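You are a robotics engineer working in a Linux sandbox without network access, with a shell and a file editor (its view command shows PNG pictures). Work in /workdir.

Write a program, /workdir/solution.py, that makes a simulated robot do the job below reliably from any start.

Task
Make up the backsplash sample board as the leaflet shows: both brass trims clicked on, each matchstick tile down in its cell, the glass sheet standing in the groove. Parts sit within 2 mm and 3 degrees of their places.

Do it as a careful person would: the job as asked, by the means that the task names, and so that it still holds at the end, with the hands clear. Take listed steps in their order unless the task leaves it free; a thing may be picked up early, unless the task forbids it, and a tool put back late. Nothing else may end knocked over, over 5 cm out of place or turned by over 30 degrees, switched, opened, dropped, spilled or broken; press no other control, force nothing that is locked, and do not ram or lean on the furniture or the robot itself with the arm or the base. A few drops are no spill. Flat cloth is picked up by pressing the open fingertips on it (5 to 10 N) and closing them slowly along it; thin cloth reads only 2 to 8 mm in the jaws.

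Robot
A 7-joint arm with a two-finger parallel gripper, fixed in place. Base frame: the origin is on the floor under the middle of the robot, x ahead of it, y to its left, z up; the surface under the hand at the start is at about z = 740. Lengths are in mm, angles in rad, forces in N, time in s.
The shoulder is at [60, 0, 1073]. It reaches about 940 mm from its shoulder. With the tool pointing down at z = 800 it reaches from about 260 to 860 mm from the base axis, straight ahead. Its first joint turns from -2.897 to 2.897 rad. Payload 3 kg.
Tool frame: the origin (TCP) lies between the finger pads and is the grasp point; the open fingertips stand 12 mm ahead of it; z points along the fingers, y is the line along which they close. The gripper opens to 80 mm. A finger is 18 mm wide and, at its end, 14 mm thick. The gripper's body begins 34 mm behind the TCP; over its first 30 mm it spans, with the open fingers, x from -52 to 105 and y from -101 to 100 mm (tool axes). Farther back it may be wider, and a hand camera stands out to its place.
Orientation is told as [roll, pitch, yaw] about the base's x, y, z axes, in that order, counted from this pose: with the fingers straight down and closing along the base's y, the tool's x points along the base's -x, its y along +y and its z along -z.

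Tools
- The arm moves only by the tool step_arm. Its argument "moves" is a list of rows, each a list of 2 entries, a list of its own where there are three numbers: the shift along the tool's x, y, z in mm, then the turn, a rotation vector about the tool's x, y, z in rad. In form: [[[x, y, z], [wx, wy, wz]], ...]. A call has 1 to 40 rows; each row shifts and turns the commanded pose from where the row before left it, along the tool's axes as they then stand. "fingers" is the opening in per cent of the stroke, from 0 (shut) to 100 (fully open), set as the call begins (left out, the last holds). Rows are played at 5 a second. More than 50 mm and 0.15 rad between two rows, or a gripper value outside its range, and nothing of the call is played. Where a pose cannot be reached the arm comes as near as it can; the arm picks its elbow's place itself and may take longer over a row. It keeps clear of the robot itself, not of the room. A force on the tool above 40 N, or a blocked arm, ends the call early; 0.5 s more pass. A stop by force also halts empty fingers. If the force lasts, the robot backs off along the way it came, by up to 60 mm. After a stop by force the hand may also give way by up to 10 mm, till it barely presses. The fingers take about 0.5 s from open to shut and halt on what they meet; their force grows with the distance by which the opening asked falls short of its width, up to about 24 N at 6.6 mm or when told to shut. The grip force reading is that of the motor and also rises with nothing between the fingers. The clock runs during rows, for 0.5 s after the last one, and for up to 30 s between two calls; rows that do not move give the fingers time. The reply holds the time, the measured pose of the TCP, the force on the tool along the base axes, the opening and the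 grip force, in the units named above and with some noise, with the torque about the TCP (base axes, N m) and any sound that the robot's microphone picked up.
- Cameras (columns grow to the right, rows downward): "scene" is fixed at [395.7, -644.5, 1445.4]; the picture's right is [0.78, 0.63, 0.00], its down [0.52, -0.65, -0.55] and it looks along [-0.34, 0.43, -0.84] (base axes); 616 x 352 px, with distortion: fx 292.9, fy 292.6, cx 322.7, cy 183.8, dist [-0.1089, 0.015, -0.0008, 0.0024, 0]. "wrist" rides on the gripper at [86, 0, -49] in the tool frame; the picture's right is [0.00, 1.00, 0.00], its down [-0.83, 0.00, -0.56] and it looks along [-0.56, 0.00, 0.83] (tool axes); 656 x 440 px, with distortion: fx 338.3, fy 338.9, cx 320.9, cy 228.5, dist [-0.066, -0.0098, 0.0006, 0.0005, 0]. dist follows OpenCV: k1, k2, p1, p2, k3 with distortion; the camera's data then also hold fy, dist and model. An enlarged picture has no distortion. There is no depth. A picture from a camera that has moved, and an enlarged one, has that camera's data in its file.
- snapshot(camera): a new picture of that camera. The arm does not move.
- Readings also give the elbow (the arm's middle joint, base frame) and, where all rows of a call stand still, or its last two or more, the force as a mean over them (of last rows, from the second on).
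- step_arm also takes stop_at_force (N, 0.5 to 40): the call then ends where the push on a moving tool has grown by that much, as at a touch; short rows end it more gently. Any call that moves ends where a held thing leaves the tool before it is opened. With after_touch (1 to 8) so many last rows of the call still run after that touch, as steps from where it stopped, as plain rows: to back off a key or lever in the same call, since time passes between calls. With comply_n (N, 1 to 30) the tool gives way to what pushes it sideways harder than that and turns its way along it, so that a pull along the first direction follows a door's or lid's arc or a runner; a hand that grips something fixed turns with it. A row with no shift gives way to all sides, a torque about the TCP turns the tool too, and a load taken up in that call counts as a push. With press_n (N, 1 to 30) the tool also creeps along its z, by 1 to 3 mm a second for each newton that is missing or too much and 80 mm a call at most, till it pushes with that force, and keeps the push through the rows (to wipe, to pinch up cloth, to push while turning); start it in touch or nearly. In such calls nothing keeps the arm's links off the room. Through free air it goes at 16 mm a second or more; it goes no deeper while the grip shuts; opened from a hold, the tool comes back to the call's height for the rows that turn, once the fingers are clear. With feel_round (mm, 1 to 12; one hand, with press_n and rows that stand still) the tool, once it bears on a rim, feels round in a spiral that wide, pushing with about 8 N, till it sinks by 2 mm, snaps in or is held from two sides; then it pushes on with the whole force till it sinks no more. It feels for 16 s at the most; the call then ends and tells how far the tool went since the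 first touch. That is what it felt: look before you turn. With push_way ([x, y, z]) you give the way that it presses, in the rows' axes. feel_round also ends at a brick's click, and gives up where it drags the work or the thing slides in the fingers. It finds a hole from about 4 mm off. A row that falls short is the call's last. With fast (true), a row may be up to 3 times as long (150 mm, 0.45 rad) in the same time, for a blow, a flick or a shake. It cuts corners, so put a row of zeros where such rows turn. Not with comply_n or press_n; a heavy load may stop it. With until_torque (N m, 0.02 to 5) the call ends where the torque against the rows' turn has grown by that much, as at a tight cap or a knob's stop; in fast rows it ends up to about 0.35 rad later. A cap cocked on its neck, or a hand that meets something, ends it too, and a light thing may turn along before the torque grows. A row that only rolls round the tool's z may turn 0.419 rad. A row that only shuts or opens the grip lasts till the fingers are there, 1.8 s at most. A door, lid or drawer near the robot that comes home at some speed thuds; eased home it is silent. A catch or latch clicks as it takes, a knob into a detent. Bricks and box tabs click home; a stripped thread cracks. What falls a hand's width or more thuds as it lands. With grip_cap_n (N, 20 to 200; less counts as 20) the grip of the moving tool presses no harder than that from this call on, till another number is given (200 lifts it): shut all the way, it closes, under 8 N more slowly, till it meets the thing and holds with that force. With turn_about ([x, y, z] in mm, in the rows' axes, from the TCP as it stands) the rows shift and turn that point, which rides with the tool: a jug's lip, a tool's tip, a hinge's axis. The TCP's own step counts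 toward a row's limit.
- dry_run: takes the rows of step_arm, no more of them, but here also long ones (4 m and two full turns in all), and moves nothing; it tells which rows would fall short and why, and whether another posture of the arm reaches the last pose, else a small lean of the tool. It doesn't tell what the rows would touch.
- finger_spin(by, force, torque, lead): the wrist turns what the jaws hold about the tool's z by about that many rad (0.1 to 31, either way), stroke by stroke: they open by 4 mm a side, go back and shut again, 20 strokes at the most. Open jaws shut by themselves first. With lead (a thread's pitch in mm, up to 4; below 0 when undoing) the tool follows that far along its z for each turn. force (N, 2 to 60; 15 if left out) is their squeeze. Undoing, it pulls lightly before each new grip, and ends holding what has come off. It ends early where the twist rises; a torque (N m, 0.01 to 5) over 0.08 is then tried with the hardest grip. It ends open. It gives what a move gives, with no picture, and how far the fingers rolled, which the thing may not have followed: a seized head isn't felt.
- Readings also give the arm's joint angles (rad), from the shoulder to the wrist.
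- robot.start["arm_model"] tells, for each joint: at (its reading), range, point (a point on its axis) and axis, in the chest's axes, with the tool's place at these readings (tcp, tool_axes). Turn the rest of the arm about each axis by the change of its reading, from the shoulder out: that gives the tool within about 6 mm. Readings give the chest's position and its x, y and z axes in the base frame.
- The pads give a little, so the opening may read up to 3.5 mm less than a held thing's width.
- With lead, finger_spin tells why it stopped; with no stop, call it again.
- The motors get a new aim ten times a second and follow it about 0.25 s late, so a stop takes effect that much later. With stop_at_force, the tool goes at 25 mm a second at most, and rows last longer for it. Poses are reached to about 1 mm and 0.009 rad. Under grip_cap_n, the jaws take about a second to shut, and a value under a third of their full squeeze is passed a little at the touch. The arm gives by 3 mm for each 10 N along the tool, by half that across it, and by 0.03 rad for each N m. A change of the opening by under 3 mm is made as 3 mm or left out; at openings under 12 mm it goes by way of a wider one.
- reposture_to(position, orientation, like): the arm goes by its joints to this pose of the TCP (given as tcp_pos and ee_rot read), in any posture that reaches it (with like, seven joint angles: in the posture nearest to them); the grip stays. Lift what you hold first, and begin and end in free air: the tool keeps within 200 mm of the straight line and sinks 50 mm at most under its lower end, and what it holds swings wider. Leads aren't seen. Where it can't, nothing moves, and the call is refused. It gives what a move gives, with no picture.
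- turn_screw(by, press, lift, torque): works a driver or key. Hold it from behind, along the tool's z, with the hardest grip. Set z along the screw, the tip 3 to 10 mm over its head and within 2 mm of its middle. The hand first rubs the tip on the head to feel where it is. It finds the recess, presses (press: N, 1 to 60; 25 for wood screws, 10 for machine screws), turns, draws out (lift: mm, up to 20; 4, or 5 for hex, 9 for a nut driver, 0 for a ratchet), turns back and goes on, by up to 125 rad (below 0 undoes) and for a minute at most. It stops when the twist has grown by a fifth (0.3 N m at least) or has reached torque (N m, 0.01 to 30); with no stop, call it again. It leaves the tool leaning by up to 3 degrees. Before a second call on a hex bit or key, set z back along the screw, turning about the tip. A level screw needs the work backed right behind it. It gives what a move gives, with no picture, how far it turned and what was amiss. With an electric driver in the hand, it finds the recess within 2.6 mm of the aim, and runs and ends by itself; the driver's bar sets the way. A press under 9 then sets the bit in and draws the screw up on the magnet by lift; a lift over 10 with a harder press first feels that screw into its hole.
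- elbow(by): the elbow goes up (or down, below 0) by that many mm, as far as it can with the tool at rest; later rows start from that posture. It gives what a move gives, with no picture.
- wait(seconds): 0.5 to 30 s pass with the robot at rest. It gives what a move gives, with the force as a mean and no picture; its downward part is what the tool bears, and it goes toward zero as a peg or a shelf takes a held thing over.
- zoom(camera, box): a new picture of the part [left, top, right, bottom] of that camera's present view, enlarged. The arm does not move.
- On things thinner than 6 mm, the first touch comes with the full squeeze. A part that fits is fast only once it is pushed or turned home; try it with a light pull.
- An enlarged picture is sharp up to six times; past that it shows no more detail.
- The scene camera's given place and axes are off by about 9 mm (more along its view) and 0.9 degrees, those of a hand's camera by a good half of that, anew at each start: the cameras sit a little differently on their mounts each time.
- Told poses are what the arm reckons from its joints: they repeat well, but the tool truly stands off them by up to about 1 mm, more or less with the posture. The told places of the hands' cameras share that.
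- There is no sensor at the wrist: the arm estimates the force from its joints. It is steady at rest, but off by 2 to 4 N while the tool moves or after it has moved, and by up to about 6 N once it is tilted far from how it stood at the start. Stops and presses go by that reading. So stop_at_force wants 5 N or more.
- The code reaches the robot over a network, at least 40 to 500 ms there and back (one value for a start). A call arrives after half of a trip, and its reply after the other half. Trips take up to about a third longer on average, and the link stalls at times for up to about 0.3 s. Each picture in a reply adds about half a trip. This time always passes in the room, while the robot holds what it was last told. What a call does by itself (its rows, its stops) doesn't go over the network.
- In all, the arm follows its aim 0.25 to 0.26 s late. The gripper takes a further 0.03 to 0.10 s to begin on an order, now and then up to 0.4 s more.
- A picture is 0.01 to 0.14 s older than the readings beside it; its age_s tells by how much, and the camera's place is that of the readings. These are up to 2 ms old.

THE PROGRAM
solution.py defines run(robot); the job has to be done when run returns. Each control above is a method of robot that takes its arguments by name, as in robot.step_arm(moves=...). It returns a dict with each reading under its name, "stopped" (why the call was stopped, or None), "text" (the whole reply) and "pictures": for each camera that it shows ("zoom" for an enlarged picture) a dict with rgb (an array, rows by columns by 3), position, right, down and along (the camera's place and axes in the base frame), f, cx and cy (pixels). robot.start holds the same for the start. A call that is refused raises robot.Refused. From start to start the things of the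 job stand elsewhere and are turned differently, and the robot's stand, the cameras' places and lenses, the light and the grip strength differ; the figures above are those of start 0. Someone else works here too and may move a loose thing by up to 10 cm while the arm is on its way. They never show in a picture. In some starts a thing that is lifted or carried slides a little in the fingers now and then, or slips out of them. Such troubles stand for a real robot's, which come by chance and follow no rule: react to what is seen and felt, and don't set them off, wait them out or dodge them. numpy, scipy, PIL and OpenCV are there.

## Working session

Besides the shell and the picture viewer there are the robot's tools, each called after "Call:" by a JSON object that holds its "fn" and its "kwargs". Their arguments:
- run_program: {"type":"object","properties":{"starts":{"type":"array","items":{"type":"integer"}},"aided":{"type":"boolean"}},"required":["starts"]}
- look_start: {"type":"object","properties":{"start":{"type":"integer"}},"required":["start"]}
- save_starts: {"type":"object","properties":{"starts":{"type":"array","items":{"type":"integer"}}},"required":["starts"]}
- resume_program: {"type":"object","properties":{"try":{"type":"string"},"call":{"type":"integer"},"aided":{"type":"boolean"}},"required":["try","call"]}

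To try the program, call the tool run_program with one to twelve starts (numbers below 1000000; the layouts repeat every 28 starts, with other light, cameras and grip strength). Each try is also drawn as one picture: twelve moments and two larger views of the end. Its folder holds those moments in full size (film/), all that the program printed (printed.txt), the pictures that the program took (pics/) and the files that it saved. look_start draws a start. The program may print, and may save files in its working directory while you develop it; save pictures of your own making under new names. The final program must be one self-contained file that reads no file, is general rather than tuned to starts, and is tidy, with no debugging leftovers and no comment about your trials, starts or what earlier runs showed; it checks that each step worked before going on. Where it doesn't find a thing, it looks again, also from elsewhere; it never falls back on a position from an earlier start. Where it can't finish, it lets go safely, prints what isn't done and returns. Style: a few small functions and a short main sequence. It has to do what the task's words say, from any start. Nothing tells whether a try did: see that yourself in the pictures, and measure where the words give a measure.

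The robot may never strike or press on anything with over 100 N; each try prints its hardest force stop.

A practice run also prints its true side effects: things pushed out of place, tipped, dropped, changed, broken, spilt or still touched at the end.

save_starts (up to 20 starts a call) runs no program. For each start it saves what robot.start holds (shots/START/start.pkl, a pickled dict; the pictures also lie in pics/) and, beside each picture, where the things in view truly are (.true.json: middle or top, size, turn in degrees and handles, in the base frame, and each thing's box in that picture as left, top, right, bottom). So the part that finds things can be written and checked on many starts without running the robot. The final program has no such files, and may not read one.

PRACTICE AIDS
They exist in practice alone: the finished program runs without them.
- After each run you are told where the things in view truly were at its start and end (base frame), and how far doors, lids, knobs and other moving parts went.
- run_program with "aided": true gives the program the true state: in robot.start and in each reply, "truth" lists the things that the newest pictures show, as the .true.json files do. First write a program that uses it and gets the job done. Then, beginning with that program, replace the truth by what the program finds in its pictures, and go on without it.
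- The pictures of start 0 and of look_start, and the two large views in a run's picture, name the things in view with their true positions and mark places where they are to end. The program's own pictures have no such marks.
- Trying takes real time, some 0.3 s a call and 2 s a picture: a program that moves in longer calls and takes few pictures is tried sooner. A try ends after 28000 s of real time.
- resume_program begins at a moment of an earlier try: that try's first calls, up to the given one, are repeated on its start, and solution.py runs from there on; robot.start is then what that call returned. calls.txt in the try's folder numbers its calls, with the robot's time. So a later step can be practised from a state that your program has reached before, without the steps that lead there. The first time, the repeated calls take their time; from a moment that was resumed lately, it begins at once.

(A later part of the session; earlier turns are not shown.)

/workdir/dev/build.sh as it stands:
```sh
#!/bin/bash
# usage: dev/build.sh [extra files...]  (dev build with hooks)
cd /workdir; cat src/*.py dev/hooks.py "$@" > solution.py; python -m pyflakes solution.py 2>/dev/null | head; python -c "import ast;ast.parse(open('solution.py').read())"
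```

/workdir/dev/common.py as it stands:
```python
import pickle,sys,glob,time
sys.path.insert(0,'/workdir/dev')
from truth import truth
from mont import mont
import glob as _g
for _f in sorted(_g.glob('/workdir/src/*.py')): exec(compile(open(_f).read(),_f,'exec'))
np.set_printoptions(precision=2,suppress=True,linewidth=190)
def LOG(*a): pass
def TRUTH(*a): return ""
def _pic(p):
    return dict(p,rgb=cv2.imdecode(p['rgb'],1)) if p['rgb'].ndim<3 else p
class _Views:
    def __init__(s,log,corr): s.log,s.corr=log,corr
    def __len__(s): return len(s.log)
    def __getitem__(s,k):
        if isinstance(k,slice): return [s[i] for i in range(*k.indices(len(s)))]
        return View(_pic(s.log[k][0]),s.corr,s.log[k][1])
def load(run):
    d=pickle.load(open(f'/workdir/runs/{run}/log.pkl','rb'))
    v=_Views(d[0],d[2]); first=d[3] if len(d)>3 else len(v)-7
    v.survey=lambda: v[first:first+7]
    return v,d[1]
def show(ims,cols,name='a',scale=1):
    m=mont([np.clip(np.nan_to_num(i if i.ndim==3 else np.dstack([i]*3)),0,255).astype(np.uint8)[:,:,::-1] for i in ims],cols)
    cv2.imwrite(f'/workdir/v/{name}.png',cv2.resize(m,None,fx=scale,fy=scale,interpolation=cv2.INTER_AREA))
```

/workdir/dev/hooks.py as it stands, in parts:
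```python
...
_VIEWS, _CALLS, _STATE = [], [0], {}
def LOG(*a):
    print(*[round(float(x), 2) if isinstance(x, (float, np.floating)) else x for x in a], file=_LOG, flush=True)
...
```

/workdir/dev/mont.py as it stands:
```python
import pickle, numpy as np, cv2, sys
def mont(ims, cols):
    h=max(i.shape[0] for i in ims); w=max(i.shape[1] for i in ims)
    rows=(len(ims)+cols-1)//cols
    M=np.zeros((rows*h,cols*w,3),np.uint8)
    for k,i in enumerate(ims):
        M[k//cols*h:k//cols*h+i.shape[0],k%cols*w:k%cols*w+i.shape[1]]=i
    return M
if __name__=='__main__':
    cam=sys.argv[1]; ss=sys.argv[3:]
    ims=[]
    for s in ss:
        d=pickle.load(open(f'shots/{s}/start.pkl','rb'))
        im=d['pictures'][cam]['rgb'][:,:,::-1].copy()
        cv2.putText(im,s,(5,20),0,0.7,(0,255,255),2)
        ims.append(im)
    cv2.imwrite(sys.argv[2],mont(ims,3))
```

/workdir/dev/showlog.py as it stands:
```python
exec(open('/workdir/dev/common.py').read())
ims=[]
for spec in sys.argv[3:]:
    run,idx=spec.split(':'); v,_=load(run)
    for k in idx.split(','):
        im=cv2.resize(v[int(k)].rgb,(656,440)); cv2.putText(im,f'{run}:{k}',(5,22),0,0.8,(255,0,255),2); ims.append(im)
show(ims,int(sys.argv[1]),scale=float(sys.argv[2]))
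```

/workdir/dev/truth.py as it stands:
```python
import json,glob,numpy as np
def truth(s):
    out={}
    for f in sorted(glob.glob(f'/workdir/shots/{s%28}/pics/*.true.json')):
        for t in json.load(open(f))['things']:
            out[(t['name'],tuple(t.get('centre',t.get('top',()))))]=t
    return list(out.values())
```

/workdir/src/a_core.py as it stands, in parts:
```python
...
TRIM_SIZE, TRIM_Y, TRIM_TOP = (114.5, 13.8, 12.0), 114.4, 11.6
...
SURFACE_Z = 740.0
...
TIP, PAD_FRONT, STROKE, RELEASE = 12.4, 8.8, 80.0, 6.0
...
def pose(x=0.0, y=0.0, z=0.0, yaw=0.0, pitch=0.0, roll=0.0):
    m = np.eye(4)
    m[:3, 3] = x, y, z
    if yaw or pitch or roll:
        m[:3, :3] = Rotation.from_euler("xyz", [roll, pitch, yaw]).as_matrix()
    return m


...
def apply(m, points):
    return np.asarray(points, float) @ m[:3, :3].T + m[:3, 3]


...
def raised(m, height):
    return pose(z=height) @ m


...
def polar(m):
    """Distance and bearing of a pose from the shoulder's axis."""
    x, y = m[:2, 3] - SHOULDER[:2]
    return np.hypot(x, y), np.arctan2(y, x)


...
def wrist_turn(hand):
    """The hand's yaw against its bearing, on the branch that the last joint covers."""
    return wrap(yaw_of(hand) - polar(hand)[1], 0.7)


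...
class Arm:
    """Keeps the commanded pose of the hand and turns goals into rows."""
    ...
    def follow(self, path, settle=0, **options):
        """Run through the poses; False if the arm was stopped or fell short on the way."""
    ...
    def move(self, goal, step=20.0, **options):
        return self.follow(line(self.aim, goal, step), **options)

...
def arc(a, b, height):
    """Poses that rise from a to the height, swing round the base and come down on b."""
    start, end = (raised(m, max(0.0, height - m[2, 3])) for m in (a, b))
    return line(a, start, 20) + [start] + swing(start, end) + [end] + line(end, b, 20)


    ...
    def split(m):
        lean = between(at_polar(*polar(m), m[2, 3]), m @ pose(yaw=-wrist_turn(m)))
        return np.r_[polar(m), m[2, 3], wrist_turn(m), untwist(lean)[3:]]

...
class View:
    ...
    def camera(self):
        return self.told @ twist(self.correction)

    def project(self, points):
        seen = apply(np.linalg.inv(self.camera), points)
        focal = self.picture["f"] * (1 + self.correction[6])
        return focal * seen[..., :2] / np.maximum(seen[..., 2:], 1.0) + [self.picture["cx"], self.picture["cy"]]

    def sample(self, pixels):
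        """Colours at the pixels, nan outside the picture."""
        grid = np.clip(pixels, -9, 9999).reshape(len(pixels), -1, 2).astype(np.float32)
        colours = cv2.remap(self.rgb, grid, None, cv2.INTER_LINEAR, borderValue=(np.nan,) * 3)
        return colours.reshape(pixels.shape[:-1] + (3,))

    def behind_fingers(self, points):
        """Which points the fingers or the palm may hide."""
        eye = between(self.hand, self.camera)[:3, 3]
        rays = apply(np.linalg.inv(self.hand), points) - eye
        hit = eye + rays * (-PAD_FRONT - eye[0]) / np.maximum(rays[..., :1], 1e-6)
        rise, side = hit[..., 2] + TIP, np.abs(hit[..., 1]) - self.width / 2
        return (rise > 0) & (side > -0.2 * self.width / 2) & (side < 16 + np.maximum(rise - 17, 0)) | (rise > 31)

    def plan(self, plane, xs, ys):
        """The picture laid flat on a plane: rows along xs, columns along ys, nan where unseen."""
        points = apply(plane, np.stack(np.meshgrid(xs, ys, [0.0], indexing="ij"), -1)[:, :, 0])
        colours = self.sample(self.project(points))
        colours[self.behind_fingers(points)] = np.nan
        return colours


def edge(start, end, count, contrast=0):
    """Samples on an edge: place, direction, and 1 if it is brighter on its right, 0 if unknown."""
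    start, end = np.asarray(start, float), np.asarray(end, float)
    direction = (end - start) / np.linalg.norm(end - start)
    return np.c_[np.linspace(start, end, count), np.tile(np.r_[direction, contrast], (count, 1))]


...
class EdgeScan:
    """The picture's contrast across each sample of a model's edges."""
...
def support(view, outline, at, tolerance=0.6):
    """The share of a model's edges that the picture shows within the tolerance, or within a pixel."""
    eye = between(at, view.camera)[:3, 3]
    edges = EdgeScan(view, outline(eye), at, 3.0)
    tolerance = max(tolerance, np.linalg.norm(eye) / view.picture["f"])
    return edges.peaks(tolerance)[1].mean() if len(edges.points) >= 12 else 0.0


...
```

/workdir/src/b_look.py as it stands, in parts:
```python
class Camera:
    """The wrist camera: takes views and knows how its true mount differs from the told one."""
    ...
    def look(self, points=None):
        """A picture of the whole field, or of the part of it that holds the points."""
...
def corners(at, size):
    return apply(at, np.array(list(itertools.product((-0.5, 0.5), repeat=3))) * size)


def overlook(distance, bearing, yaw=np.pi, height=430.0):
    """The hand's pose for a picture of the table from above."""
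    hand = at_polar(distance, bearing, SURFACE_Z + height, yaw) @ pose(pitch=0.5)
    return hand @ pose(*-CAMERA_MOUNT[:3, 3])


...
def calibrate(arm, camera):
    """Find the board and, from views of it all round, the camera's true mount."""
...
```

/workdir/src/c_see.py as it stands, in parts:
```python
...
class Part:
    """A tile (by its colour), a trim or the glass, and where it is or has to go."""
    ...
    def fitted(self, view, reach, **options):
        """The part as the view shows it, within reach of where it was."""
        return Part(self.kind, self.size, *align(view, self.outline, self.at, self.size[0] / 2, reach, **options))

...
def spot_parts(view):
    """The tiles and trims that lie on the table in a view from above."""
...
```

View /workdir/v/a.png

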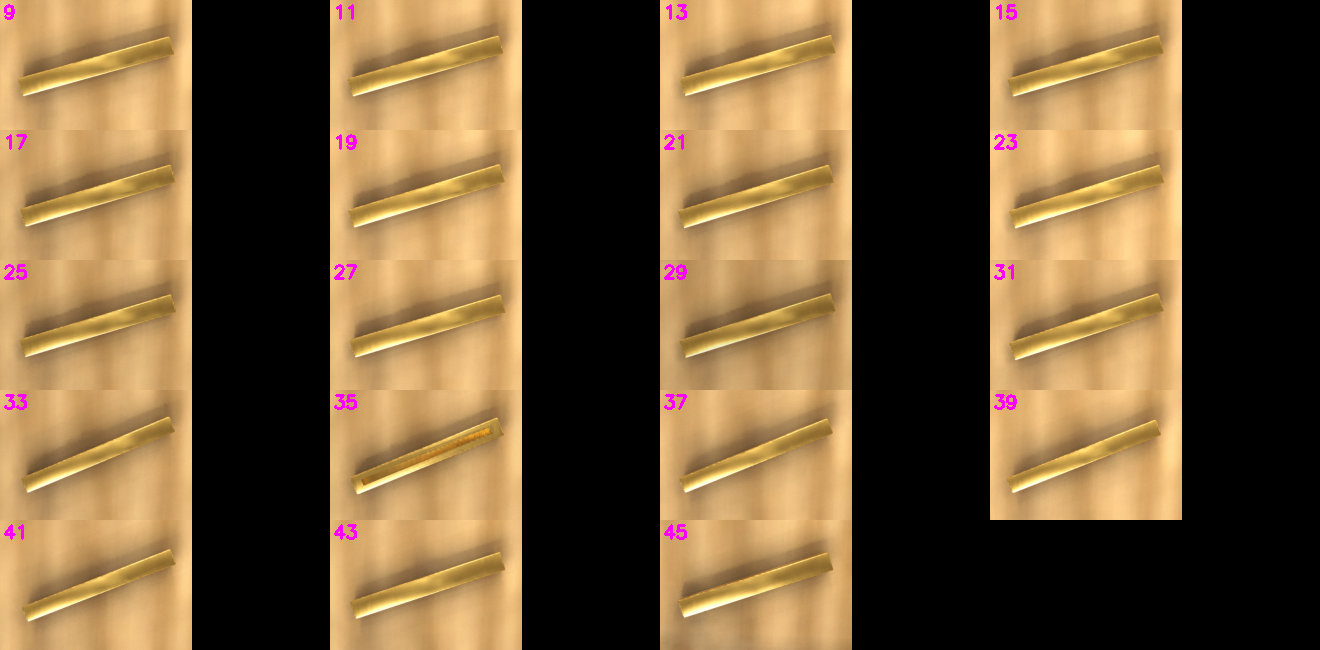

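```bash
cd /workdir; cat > dev/exp8.py <<'E'

def _run(robot):
    arm=Arm(robot); camera=Camera(arm); r=np.radians
    board=calibrate(arm,camera); _STATE['board']=board
    def hand_at(p,way,lean,side):
        # lean>0: top leans along way. side: which finger edge (+1 leading, -1 trailing) is at p
        for flip in (0,1):
            yaw=np.arctan2(way[1],way[0])+np.pi*flip; s=1-2*flip
            h=pose(*p,yaw,lean*s)@pose(-9*side*s,0,TIP)
            if -1.8<wrist_turn(h)<3.2 and (lean*s>0 or flip): return h
        return pose(*p,yaw-np.pi,lean)@pose(-9*side,0,TIP)
    def height(at,way):
        hand=hand_at(np.r_[at[:2,3],SURFACE_Z+13]+at[:3,0]*0,at[:3,0],0.2,1)
        arm.follow(arc(arm.aim,raised(hand,8),790),settle=1,fingers=0)
        arm.move(raised(hand,-6),step=1.5,stop_at_force=5); H=13+arm.aim[2,3]-hand[2,3]
        arm.move(raised(arm.aim,20)); return H
    def roll(at,H,way,lean,d,depth,n):
        h=13.8 if H>12.9 else 12.0; w=25.8-h
        pivot=np.r_[at[:2,3],SURFACE_Z]+w/2*way
        if lean=='push':
            R=np.hypot(w,h-d); a0=-np.arctan2(w,h-d)
            pts=[pivot+way*(R*np.sin(t)+depth*k/n)+[0,0,R*np.cos(t)] for k,t in enumerate(np.linspace(a0,a0+1.1,n+1))]
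            hs=[hand_at(p,way,-0.5,1) for p in pts]
            s=pose(*-3*way)@hs[0]
            arm.follow(arc(arm.aim,s,790),settle=1,fingers=0); arm.follow(hs)
        else:
            up=d*np.tan(max(lean,0))
            hand=hand_at(pivot-d*way+[0,0,h+up],way,lean,-1)
            arm.follow(arc(arm.aim,raised(hand,8),790),settle=1,fingers=0)
            arm.move(raised(hand,-5),step=1.5,stop_at_force=5)
            phi=np.arctan2(d,h); R=np.hypot(d,h)-depth
            base=arm.aim; ts=np.linspace(0,1.3,n+1)
            path=[pose(*(way*(d+R*np.sin(t-phi))+[0,0,R*np.cos(t-phi)-h-up*min(1,t/max(lean,1e-6))]))@base for t in ts]
            arm.follow(path+[pose(*way*8)@path[-1]])
        st=str(arm.reading['stopped'])[:60]
        arm.move(raised(arm.aim,50)); return st
    def get(xy):
        arm.follow(arc(arm.aim,overlook(*polar(pose(*xy)),0.0,200),820),settle=1,fingers=100)
        v=camera.look(); ps=[p for p in spot_parts(v) if p.kind=='brass']
        if not ps: return None
        p=min(ps,key=lambda p:np.hypot(*(p.at[:2,3]-xy)))
        camera.look(corners(p.at,np.add(p.size,(20,20,0))))
        return p
    home=np.array([340.,3]); t=get(home); way=None
    V=[('push',2,2,6),('push',2,5,6),('push',4,3,3),(-.35,4,2,3),(-.35,4,3,8),(-.35,6,2,3),(-.35,6,3,8),(-.35,5,3,2),(.25,5,2,8),(.25,5,2,3),(.25,7,2,8),(.25,7,3,3),(.35,6,1,5),(.12,5,2,5)]
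    H=height(t.at,None)
    for v in V*4:
        y=t.at[:3,1]
        if way is None or (t.at[:2,3]-home)@way[:2]>15: way=y*np.sign((home-t.at[:2,3])@y[:2])
        way=y*np.sign(y@way)
        st=roll(t.at,H,way,*v); a=t; t=get(t.at[:2,3])
        if t is None: LOG('lost'); break
        H0,H=H,height(t.at,None)
        LOG('R',v,H0,H,'moved',round((t.at[:3,3]-a.at[:3,3])@way,1),st,'view',len(_VIEWS)-1)
E
dev/build.sh dev/exp8.py
```

```text
(no output)
```

Call:
{"fn": "run_program", "kwargs": {"starts": [4]}}

```text
start 4: the program crashed; ended at 643 s after 298 calls; force stops 1, the hardest at 40 N; side effects: none; picture: runs/022_start4/film.png
truly, at the start (base frame, mm): medium matchstick tile middle [571.0, 197.0, 745.0], turned -50.0 degrees; short matchstick tile middle [822.0, -286.0, 745.0], turned -174.0 degrees; medium matchstick tile middle [489.0, 364.0, 745.0], turned 1.0 degrees; long matchstick tile middle [348.0, -353.0, 745.0], turned 38.0 degrees; long matchstick tile middle [482.0, 467.0, 745.0], turned 90.0 degrees; short matchstick tile middle [653.0, 163.0, 745.0], turned 164.0 degrees; medium matchstick tile middle [595.0, -246.0, 745.0], turned -3.0 degrees; medium matchstick tile middle [299.0, -180.0, 745.0], turned 11.0 degrees; medium matchstick tile middle [392.0, 370.0, 745.0], turned 45.0 degrees; medium matchstick tile middle [701.0, 279.0, 745.0], turned -79.0 degrees; short matchstick tile middle [359.0, 230.0, 745.0], turned -23.0 degrees; long matchstick tile middle [656.0, 387.0, 745.0], turned 24.0 degrees; long matchstick tile middle [783.0, -176.0, 745.0], turned 125.0 degrees; short matchstick tile middle [632.0, -332.0, 745.0], turned 162.0 degrees; long matchstick tile middle [653.0, -460.0,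 745.0], turned -80.0 degrees; short matchstick tile middle [267.0, -84.0, 745.0], turned 130.0 degrees
truly, at the end (base frame, mm): short matchstick tile middle [822.0, -286.0, 745.0], turned -174.0 degrees; long matchstick tile middle [348.0, -353.0, 745.0], turned 38.0 degrees; long matchstick tile middle [482.0, 467.0, 745.0], turned 90.0 degrees; medium matchstick tile middle [595.0, -246.0, 745.0], turned -3.0 degrees; medium matchstick tile middle [299.0, -180.0, 745.0], turned 11.0 degrees; medium matchstick tile middle [392.0, 370.0, 745.0], turned 45.0 degrees; short matchstick tile middle [359.0, 230.0, 745.0], turned -23.0 degrees; long matchstick tile middle [783.0, -176.0, 745.0], turned 125.0 degrees; short matchstick tile middle [632.0, -332.0, 745.0], turned 162.0 degrees; long matchstick tile middle [653.0, -460.0, 745.0], turned -80.0 degrees; short matchstick tile middle [267.0, -84.0, 745.0], turned 130.0 degrees; glass sheet middle [564.0, -182.0, 793.0], turned -1.0 degrees; edge trim middle [720.0, 35.0, 746.0], turned 175.0 degrees; edge trim middle [331.0, -6.0, 746.0], turned 34.0 degrees; sample board middle [547.0, 0.0, 759.0], turned -90.0 degrees; sheet rest middle [564.0, -182.0, 753.0], turned -1.0 degrees
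Traceback (most recent call last):
  File "solution.py", line 1292, in run
    _run(_Counted(robot))
    ~~~~^^^^^^^^^^^^^^^^^
  File "solution.py", line 1347, in _run
    st=roll(t.at,H,way,*v); a=t; t=get(t.at[:2,3])
  File "solution.py", line 1321, in roll
    arm.follow(arc(arm.aim,s,790),settle=1,fingers=0); arm.follow(hs)
                                                       ~~~~~~~~~~^^^^
  File "solution.py", line 165, in follow
    self.reading = self.robot.step_arm(moves=self.rows(leg), **options)
                   ~~~~~~~~~~~~~~~~~~~^^^^^^^^^^^^^^^^^^^^^^^^^^^^^^^^^
  File "solution.py", line 1283, in call
    r = f(**k)
Refused: row 1 steps farther than a row can; nothing moved
```

```bash
cd /workdir; grep -v "^  view" runs/022_start4/log.txt | grep -E "^R|EVENT" | cut -c1-200; tail -8 runs/022_start4/calls.txt
```

```text
R ('push', 2, 2, 6) 11.9 12.13 moved 7.8 None view 11
R ('push', 2, 5, 6) 12.13 11.67 moved 12.0 None view 13
  EVENT 41 88.5 None stopped in row 22: the force on the tool passed its limit at 40 N (the readings are from after the stop); the commanded pose is now the measured one [351.0, 3.5, 755.2] 0.0
R ('push', 4, 3, 3) 11.67 11.9 moved 12.9 None view 15
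R (-0.35, 4, 2, 3) 11.9 11.9 moved -1.4 None view 17
R (-0.35, 4, 3, 8) 11.9 14.0 moved 8.5 None view 19
R (-0.35, 6, 2, 3) 14.0 11.9 moved 6.5 None view 21
R (-0.35, 6, 3, 8) 11.9 13.77 moved 13.5 None view 23
R (-0.35, 5, 3, 2) 13.77 14.23 moved 5.6 None view 25
R (0.25, 5, 2, 8) 14.23 11.9 moved 4.0 None view 27
R (0.25, 5, 2, 3) 11.9 14.0 moved 7.4 None view 29
R (0.25, 7, 2, 8) 14.0 14.0 moved -0.7 None view 31
R (0.25, 7, 3, 3) 14.0 11.9 moved 8.3 None view 33
R (0.35, 6, 1, 5) 11.9 11.9 moved 0.4 None view 35
R (0.12, 5, 2, 5) 11.9 14.0 moved 9.3 None view 37
R ('push', 2, 2, 6) 14.0 12.37 moved 16.5 None view 39
R ('push', 2, 5, 6) 12.37 11.67 moved 9.3 None view 41
R ('push', 4, 3, 3) 11.67 12.15 moved 7.8 None view 43
R (-0.35, 4, 2, 3) 12.15 14.23 moved 7.5 None view 45
R (-0.35, 4, 3, 8) 14.23 11.9 moved 4.3 None view 47
R (-0.35, 6, 2, 3) 11.9 11.67 moved 0.7 None view 49
R (-0.35, 6, 3, 8) 11.67 12.13 moved 20.3 None view 51
R (-0.35, 5, 3, 2) 12.13 11.9 moved -2.1 None view 53
R (0.25, 5, 2, 8) 11.9 13.53 moved 6.0 None view 55
R (0.25, 5, 2, 3) 13.53 11.9 moved 8.4 None view 57
R (0.25, 7, 2, 8) 11.9 13.77 moved 13.8 None view 59
R (0.25, 7, 3, 3) 13.77 12.13 moved 7.3 None view 61
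R (0.35, 6, 1, 5) 12.13 13.53 moved 6.9 None view 63
R (0.12, 5, 2, 5) 13.53 11.67 moved 6.4 None view 65
Refused: row 1 steps farther than a row can; nothing moved
290 628.6 s step_arm
291 631.9 s step_arm
292 632.1 s zoom
293 632.4 s zoom
294 636.6 s step_arm
295 638.8 s step_arm
296 639.6 s step_arm
297 642.4 s step_arm
```

```bash
cd /workdir; grep -h "^gripped" runs/018_start*/log.txt | awk '{k=$2; if(!(k in mn)||($3<mn[k]&&$3>1))mn[k]=$3; if($3>mx[k])mx[k]=$3; n[k]++} END{for(k in n)print k,n[k],mn[k],mx[k]}'; python dev/ev.py runs/018_start{0..11} | cut -c1-150; python - <<'E'
exec(open('/workdir/dev/common.py').read())
v,_=load('021_start4')
ims=[cv2.resize(v[35].rgb,(656,440))]
for k in range(46,66):
    ps=[p for p in spot_parts(v[k])]
    c=v[k].camera[:3,3]
    p=min(ps,key=lambda p:np.hypot(*(p.at[:2,3]-c[:2]))) if ps else None
    print(k,p and (p.kind,p.size[0],round(p.share,2),p.at[:2,3]),end='; ')
for k in (47,62,63): ims.append(cv2.resize(v[k].rgb,(656,440)))
show(ims,2)
E
```

```text
6.0 12 5.8 6.1
48.0 15 46.7 47.1
74.0 32 72.7 73.2
13.8 26 12.7 13.3
15.0 217 13.6 14.3
018_start0 3:ns6,sl6,lo 11:pf56,tr4 14:sl 15:sl3,f402 17:ns,sl
018_start1 2:rp 5:tr4,sl 8:sl 14:sl 15:pf2
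018_start2 0:pf 1:rp 3:pf2,rp2 4:rp 8:pf 10:pf2
018_start3 0:tr,slip2 1:ns6,sl7 4:ns6,sl6 5:rp 6:ns2,sl2 8:pf,sl2 9:ns6,sl6 11:tr4 12:ns6,sl6 16:sl
018_start4 0:rp 1:sl2,rp 8:sl 13:pf 15:sl 17:tr2,sl28,f4047,rp2 18:rp
018_start5 0:rp 1:ns,sl2,f40 2:pf4 4:pf,lo 12:pf 13:sl 14:sl 16:tr4,f404
018_start6 1:rp 15:sl2,f402 16:sl
018_start7 1:rp 8:sl 10:pf 16:sl 17:pf
018_start8 1:rp 10:sl 13:pf 14:sl 17:sl
018_start9 4:sv24,tr4,rp3 5:pf,rp 8:sl 13:ns,sl 14:sl 17:pf2
018_start10 1:sl 2:rp 5:tr4,sl2 11:sl 16:sl
018_start11 1:sl 11:sl 13:sl 14:sl 15:sl2 17:sl
46 ('grey', 74.0, np.float64(0.98), array([391.47, 369.3 ])); 47 ('grey', 74.0, np.float64(0.65), array([389.5 , 370.46])); 48 ('grey', 74.0, np.float64(1.0), array([392.76, 368.33])); 49 ('grey', 74.0, np.float64(0.6), array([392.37, 369.21])); 50 ('grey', 74.0, np.float64(0.62), array([393.27, 370.58])); 51 ('grey', 74.0, np.float64(1.0), array([393.92, 368.68])); 52 ('grey', 74.0, np.float64(0.57), array([392.78, 371.24])); 53 ('grey', 74.0, np.float64(0.7), array([392.57, 371.94])); 54 ('grey', 74.0, np.float64(0.6), array([392.38, 372.36])); 55 ('grey', 74.0, np.float64(1.0), array([393.94, 372.32])); 56 ('teal', 48.0, np.float64(1.0), array([358.4 , 228.99])); 57 ('teal', 48.0, np.float64(0.6), array([360.53, 229.55])); 58 ('teal', 48.0, np.float64(1.0), array([359.07, 225.74])); 59 ('teal', 48.0, np.float64(0.72), array([360.02, 226.46])); 60 ('teal', 48.0, np.float64(0.65), array([360.06, 226.58])); 61 ('teal', 48.0, np.float64(1.0), array([357.97, 219.44])); 62 ('teal', 48.0, np.float64(0.68), array([358.71, 220.13])); 63 ('teal', 48.0, np.float64(1.0), array([362.27, 227.8 ])); 64 ('teal', 48.0, np.float64(0.7), array([363.53, 230.53])); 65 ('teal', 48.0, np.float64(0.65), array([363.94, 232.47])); 
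```

View /workdir/v/a.png

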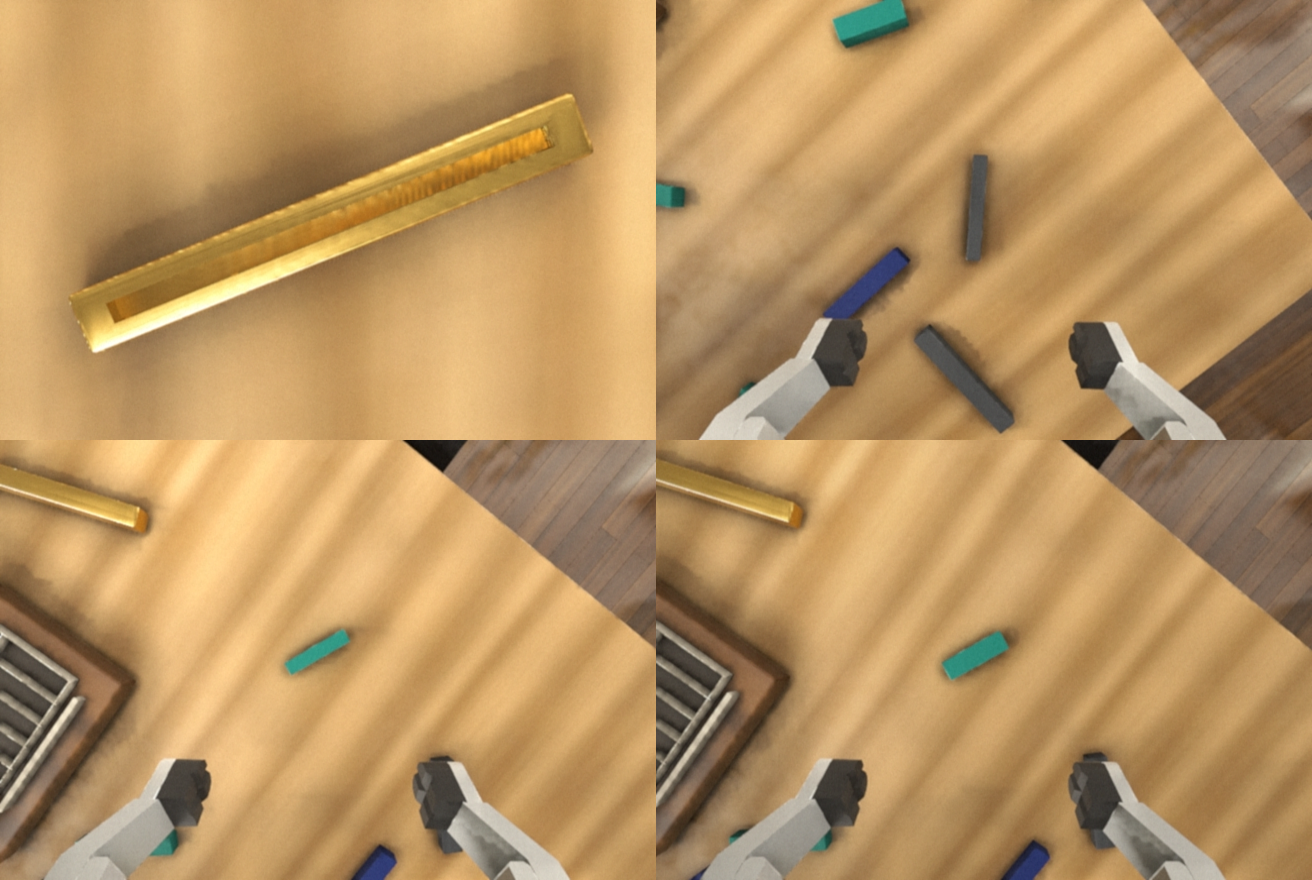

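```bash
cd /workdir; cat > dev/t_slot.py <<'E'
exec(open('/workdir/dev/common.py').read())
import re
def feat(view,at):
    xs=np.linspace(-44,44,23)
    P=np.array([[[x,y,6.0] for x in xs] for y in (-4.4,-1.2,0,1.2,4.4)])
    pts=apply(at,P); c=view.sample(view.project(pts)); c[view.behind_fingers(pts)]=np.nan
    l=np.log(c+8); gr=l[...,1]-l[...,0]
    d=np.minimum(gr[0],gr[4])-gr[1:4].mean(0)
    return np.nanmedian(d), np.nanpercentile(d,75), np.isfinite(d).sum()
for s in range(12):
    run=f'018_start{s}'; v,_=load(run); L=open(f'/workdir/runs/{run}/log.txt').read().split('=====')
    out=[]
    for sec in L[1:3]:
        ls=sec.split('\n')
        for i,l in enumerate(ls):
            if l.startswith('hover (') or l.startswith('in hand') and ls[i-2].startswith('gripped'):
                k=int(ls[i-1].split()[1]); view=v[k]
                at=view.hand@pose(0,0,-11.4-(75 if l[0]=='h' else 0)); at[2,3]=746
                p=Part('brass',TRIM_SIZE,at).fitted(view,9 if l[0]=='h' else 3)
                out.append(f"{l[0]}{k}:{p.share:.2f} {feat(view,p.at)[0]:.3f}/{feat(view,p.at)[1]:.3f}")
    print(s,' | '.join(out))
for run,rng in (('021_start4',range(31,46,2)),('022_start4',range(17,66,2))):
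    v,_=load(run); out=[]
    for k in rng:
        ps=[p for p in spot_parts(v[k-1]) if p.kind=='brass']; c=v[k].camera[:3,3]
        p=min(ps,key=lambda p:np.hypot(*(p.at[:2,3]-c[:2]))).fitted(v[k],3)
        out.append(f"{k}:{feat(v[k],p.at)[0]:.3f}")
    print(run,' '.join(out))
E
python dev/t_slot.py 2>&1 | grep -v Warn | tail -20
```

```text
0 h15:1.00 -0.063/-0.029 | i16:1.00 -0.014/-0.002 | h19:1.00 -0.008/-0.004 | i20:1.00 -0.000/0.007
1 h15:0.85 -0.002/0.001 | i16:1.00 -0.004/0.002 | h19:1.00 -0.035/-0.017 | i20:0.97 -0.018/0.003
2 h15:0.94 -0.039/-0.013 | h17:0.92 -0.124/-0.017 | i18:1.00 -0.007/0.001 | h21:0.96 -0.004/0.001 | i22:0.98 -0.006/0.004
3 h15:0.85 -0.003/0.001 | i16:0.98 -0.007/0.004 | h17:0.87 -0.011/-0.007 | i18:0.98 -0.006/0.003 | h23:1.00 0.081/0.085 | i24:1.00 0.036/0.038
4 h15:1.00 -0.017/-0.004 | i16:0.98 -0.000/0.010 | h21:0.85 -0.014/-0.001 | i22:0.95 -0.009/-0.001
5 h15:0.87 -0.081/-0.025 | i16:0.93 -0.102/-0.018 | h20:0.88 -0.034/-0.021 | i21:0.93 -0.022/-0.007
6 h15:1.00 -0.003/0.002 | i16:0.97 -0.006/0.008 | h19:1.00 -0.007/-0.002 | i20:1.00 -0.053/-0.002
7 h15:0.77 -0.025/-0.012 | i16:1.00 -0.017/-0.007 | h19:1.00 -0.010/-0.003 | i20:0.98 -0.005/0.004
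8 h15:0.98 -0.048/-0.019 | i16:0.95 -0.018/0.000 | h19:1.00 -0.009/0.001 | i20:1.00 0.001/0.008
9 h15:0.94 -0.074/-0.026 | i16:0.93 -0.118/-0.010 | h19:0.94 -0.014/-0.007 | i20:1.00 -0.004/0.003
10 h15:0.92 -0.003/0.008 | i16:0.96 0.003/0.015 | h20:1.00 -0.020/-0.011 | i21:0.98 0.001/0.007
11 h17:1.00 -0.029/-0.006 | i18:1.00 -0.022/-0.009 | h22:0.90 -0.006/0.008 | i23:0.75 -0.012/0.007
021_start4 31:0.005 33:-0.005 35:0.132 37:0.001 39:0.001 41:-0.002 43:0.002 45:-0.000
022_start4 17:-0.003 19:-0.009 21:0.153 23:-0.006 25:-0.003 27:-0.000 29:-0.004 31:-0.016 33:-0.004 35:-0.001 37:-0.018 39:0.117 41:0.106 43:0.065 45:-0.027 47:-0.008 49:-0.010 51:-0.003 53:-0.009 55:-0.028 57:0.022 59:-0.018 61:-0.017 63:-0.093 65:0.284
```

```bash
cd /workdir; python - <<'E'
exec(open('/workdir/dev/common.py').read())
v,_=load('022_start4'); ims=[]
def strip(view,at,label):
    im=np.nan_to_num(view.plan(raised(at,6),np.arange(-62,62,0.3),np.arange(-10,10,0.3))).transpose(1,0,2).copy()
    cv2.putText(im,label,(3,16),0,0.5,(255,0,255),1); return im
for k in (21,27,33,43,47,51,57,61,65):
    ps=[p for p in spot_parts(v[k-1]) if p.kind=='brass']; c=v[k].camera[:3,3]
    p=min(ps,key=lambda p:np.hypot(*(p.at[:2,3]-c[:2]))).fitted(v[k],3); ims.append(strip(v[k],p.at,str(k)))
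v,_=load('018_start3')
for k in (17,23,24):
    at=v[k].hand.copy(); at[2,3]=746; ims.append(strip(v[k],Part('brass',TRIM_SIZE,at).fitted(v[k],6).at,'s3 '+str(k)))
show(ims,3)
E
```

```text
(no output)
```

View /workdir/v/a.png

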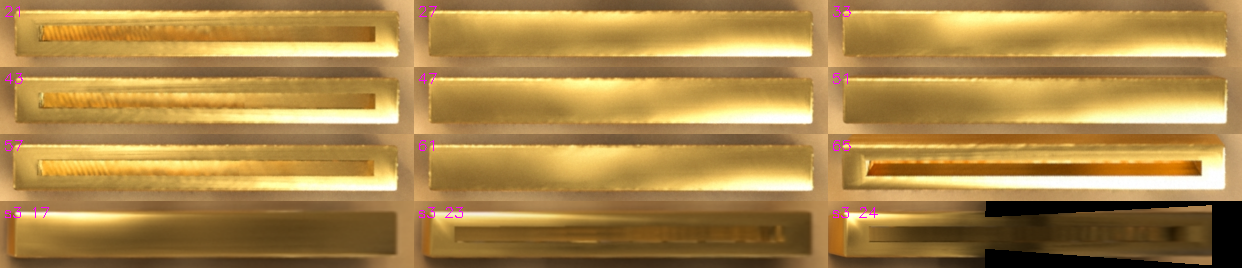

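```bash
cd /workdir; python - <<'E' 2>&1 | grep -v Warn
s=open('dev/t_slot.py').read()
s=s.replace("def feat(view,at):","""def feat(view,at):
    out=lambda eye: np.vstack([edge([-48,y,6],[48,y,6],24) for y in (-2.2,2.2)])
    e=EdgeScan(view,out(0),at,3.0)
    return support(view,out,at), np.median(e.contrast[:,24:37].max(1))
def feat2(view,at):""").replace("{feat(v[k],p.at)[0]:.3f}","{feat(v[k],p.at)[0]:.2f}/{feat(v[k],p.at)[1]:.2f}").replace(':.3f}',':.2f}')
exec(s)
E
```

```text
0 h15:1.00 0.75/1.41 | i16:1.00 0.46/0.57 | h19:1.00 0.31/0.43 | i20:1.00 0.21/0.24
1 h15:0.85 0.50/0.59 | i16:1.00 0.31/0.26 | h19:1.00 0.60/0.75 | i20:0.97 0.45/0.39
2 h15:0.94 0.33/0.41 | h17:0.92 0.27/0.31 | i18:1.00 0.29/0.33 | h21:0.96 0.06/0.24 | i22:0.98 0.17/0.23
3 h15:0.85 0.19/0.33 | i16:0.98 0.19/0.19 | h17:0.87 0.10/0.31 | i18:0.98 0.12/0.22 | h23:1.00 0.85/1.33 | i24:1.00 0.90/1.15
4 h15:1.00 0.56/0.65 | i16:0.98 0.17/0.23 | h21:0.85 0.46/0.39 | i22:0.95 0.23/0.29
5 h15:0.87 0.46/0.89 | i16:0.93 0.36/0.59 | h20:0.88 0.60/0.94 | i21:0.93 0.59/0.52
6 h15:1.00 0.38/0.41 | i16:0.97 0.26/0.26 | h19:1.00 0.10/0.13 | i20:1.00 0.16/0.29
7 h15:0.77 0.27/0.38 | i16:1.00 0.24/0.40 | h19:1.00 0.29/0.34 | i20:0.98 0.11/0.18
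8 h15:0.98 0.35/0.41 | i16:0.95 0.46/0.52 | h19:1.00 0.50/0.71 | i20:1.00 0.40/0.33
9 h15:0.94 0.23/0.45 | i16:0.93 0.17/0.32 | h19:0.94 0.60/0.70 | i20:1.00 0.12/0.19
10 h15:0.92 0.31/0.45 | i16:0.96 0.31/0.38 | h20:1.00 0.50/0.70 | i21:0.98 0.38/0.35
11 h17:1.00 0.23/0.30 | i18:1.00 0.35/0.47 | h22:0.90 0.42/0.41 | i23:0.75 0.56/0.47
021_start4 31:0.40/0.35 33:0.69/0.50 35:1.00/1.98 37:0.73/0.53 39:0.73/0.51 41:0.65/0.53 43:0.38/0.39 45:0.42/0.51
022_start4 17:0.48/0.41 19:0.69/0.56 21:0.98/1.69 23:0.67/0.64 25:0.69/0.51 27:0.67/0.49 29:0.69/0.60 31:0.69/0.56 33:0.58/0.44 35:0.44/0.41 37:0.60/0.47 39:1.00/3.07 41:0.96/2.02 43:0.98/2.39 45:0.58/0.49 47:0.65/0.46 49:0.58/0.46 51:0.60/0.46 53:0.67/0.46 55:0.56/0.48 57:1.00/2.57 59:0.58/0.65 61:0.46/0.37 63:0.46/0.72 65:0.77/7.41
```

```bash
cd /workdir; python - <<'E' 2>&1 | grep -v Warn
s=open('dev/t_slot.py').read()
s=s.replace("def feat(view,at):","""def feat(view,at):
    xs=np.linspace(-46,46,47); ys=np.array([0.0,1.5,3.0,4.5])
    P=np.array([[[[x,sg*y,6.0] for x in xs] for y in ys] for sg in (1,-1)])
    pts=apply(at,P); c=view.sample(view.project(pts).reshape(-1,47,2)).reshape(2,4,47,3); c[view.behind_fingers(pts)]=np.nan
    l=np.log(c+8); d=np.linalg.norm(np.einsum('k,skxc->sxc',[1,-3,3,-1],l),axis=-1)
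    return np.nanmedian(d.min(0)), feat2(view,at)[1]
def feat2(view,at):""").replace("{feat(v[k],p.at)[0]:.3f}","{feat(v[k],p.at)[0]:.2f}/{feat(v[k],p.at)[1]:.2f}").replace(':.3f}',':.2f}').replace("{p.share:.2f} ","")
exec(s)
E
```

```text
0 h15:0.20/-0.03 | i16:0.06/-0.00 | h19:0.08/-0.00 | i20:0.07/0.01
1 h15:0.09/0.00 | i16:0.07/0.00 | h19:0.16/-0.02 | i20:0.10/0.00
2 h15:0.06/-0.01 | h17:0.06/-0.02 | i18:0.08/0.00 | h21:0.06/0.00 | i22:0.06/0.00
3 h15:0.06/0.00 | i16:0.08/0.00 | h17:0.07/-0.01 | i18:0.07/0.00 | h23:0.45/0.08 | i24:0.37/0.04
4 h15:0.10/-0.00 | i16:0.07/0.01 | h21:0.10/-0.00 | i22:0.08/-0.00
5 h15:0.11/-0.02 | i16:0.09/-0.02 | h20:0.20/-0.02 | i21:0.15/-0.01
6 h15:0.09/0.00 | i16:0.07/0.01 | h19:0.04/-0.00 | i20:0.11/-0.00
7 h15:0.08/-0.01 | i16:0.09/-0.01 | h19:0.07/-0.00 | i20:0.05/0.00
8 h15:0.09/-0.02 | i16:0.14/0.00 | h19:0.11/0.00 | i20:0.11/0.01
9 h15:0.07/-0.03 | i16:0.07/-0.01 | h19:0.09/-0.01 | i20:0.06/0.00
10 h15:0.08/0.01 | i16:0.08/0.01 | h20:0.11/-0.01 | i21:0.08/0.01
11 h17:0.06/-0.01 | i18:0.13/-0.01 | h22:0.17/0.01 | i23:0.14/0.01
021_start4 31:0.07/0.01 33:0.11/0.01 35:0.60/0.15 37:0.12/0.01 39:0.10/0.02 41:0.10/0.01 43:0.07/0.01 45:0.07/0.02
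022_start4 17:0.06/0.00 19:0.10/0.01 21:0.55/0.18 23:0.10/0.01 25:0.09/0.02 27:0.06/0.01 29:0.09/0.00 31:0.10/0.00 33:0.06/0.01 35:0.07/0.00 37:0.09/0.00 39:0.56/0.13 41:0.73/0.17 43:1.07/0.12 45:0.08/-0.01 47:0.08/-0.00 49:0.07/-0.00 51:0.08/0.01 53:0.06/0.00 55:0.10/-0.01 57:0.80/0.05 59:0.12/0.01 61:0.06/-0.01 63:0.09/-0.01 65:1.33/0.32
```

```bash
cd /workdir; cat dev/t_glass.py; python dev/t_glass.py 2>&1 | tail -30; python dev/ev.py 018_start0:18 018_start7:18
```

```text
exec(open('/workdir/dev/common.py').read())
for run in sys.argv[1:]:
    run=run.split('/')[-1]; views,board=load(run); G=places(board); g=G[-1]; out=[]
    for v in views[-2:]:
        T=[p.fitted(v,3.0) for p in G[2:18]]
        off=np.median([between(p.at,t.at)[:2,3] for p,t in zip(G[2:18],T) if t.share>.7],axis=0)
        best=None
        for lean in (-.06,-.03,0,.03,.06):
            at=g.at@pose(z=-45)@pose(roll=lean)@pose(z=45)
            s=replace(g,at=at).fitted(v,0,refine='xyzrpw',windows=(3,2,1.2,.7))
            if best is None or s.share>best.share: best=s
        d=untwist(between(g.at,best.at)); top=apply(between(g.at,best.at),[0,0,45])
        out.append(f'tiles {off} glass {d*[1,1,1,57,57,57]} top {top[:2]-off} {best.share:.2f}')
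    print(run[4:],' | '.join(out).replace('  ',' '))
018_start0 ===== 18 glass 200.0 call 1158
v269 glass seen [ 622.46 -190.29 793. ] [-0.37 -0.15 -0.03] 0.69 full [ 0.23 -1.29 -1.48 0. 0.34 -0.3 ] 1.0
grip [ 622.46 -190.29] 593.77 [0. 0.] 6.0 20.0 turn 0.33
gripped 6.0 5.9 24.4 -0.44
glass down (0, 0) -0.24 [0.5, 0.4, -3.1] [0.25, 0.02, -0.01]
v270 glass seen [665.97 0.15 806. ] [0.41 0.03 0.17] 0.69 full [-0.14 -0.85 -1.14 0. -0.16 0.19] 0.97
018_start7 ===== 18 glass 200.0 call 401
v95 glass seen [ 562.24 -213.54 793. ] [0.01 0.97 0.18] 0.72 full [-0.34 0.34 -0.82 -0. 0.04 0.13] 0.91
grip [ 562.24 -213.54] 545.75 [0. 0.] 6.0 20.0 turn 0.38
gripped 6.0 5.9 29.4 0.54
glass down (0, 0) 0.64 [-0.2, 2.1, -1.4] [0.58, 0.17, 0.07]
v96 glass seen [615.74 -0.78 806. ] [-1.44 -0.45 -0.06] 0.91 full [-1.7 -0.93 -0.77 -0. -0.06 0.04] 1.0
```

```bash
cd /workdir; python dev/t_glass.py 018_start{0..11} 2>&1 | cut -d'|' -f1 | cut -c1-170; python dev/showlog.py 2 1 018_start7:95,96
```

```text
start0 tiles [ 0.67 -0.11] glass [-0.16 -0.97 -1.1 -0.24 -0.19 0.23] top [-0.98 -0.67] 0.97 
start1 tiles [-0.31 -0.5 ] glass [ 0.32 -0.58 -0.17 0.07 -0.1  0.12] top [ 0.55 -0.14] 1.00 
start2 tiles [ 0.39 -0.12] glass [ 0.49 -2.52 -1.02 3.36 -0.01 -0.06] top [ 0.09 -5.05] 1.00 
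start3 tiles [ 0.89 -0.24] glass [ 0.91 -0.87 -1.65 -0.11 -0.32 -0.06] top [-0.23 -0.55] 0.98 
start4 tiles [-0.37 -0.14] glass [-1.3  2.32 -0.64 -3.78 -0.13 0.1 ] top [-1.04 5.44] 1.00 
start5 tiles [ 0.39 -1.57] glass [-0.3 -0.1 -1.05 0.26 -0.09 0.21] top [-0.76 1.26] 1.00 
start6 tiles [ 0.07 -0.59] glass [-0.01 -1.26 -1.03 -0.04 -0.45 0.13] top [-0.43 -0.65] 1.00 
start7 tiles [ 0.  -0.48] glass [-1.69 -0.91 -0.78 0.04 -0.01 0.01] top [-1.71 -0.46] 1.00 
start8 tiles [ 0.91 -0.15] glass [-1.04 -1.13 -1.51 -0.05 -0.32 -0.04] top [-2.2 -0.94] 1.00 
start9 tiles [ 0.35 -0.08] glass [-1.55 -0.38 -0.88 0.11 -0.16 0.32] top [-2.02 -0.39] 1.00 
start10 tiles [ 0.21 -0.41] glass [-1.54 -0.78 -0.66 -0.3 -0.3  0.25] top [-1.99 -0.14] 0.98 
start11 tiles [-0.16 -0.9 ] glass [ 0.09 -1.29 -1.3 -0.1 -0.38 0.16] top [-0.05 -0.31] 1.00 
```

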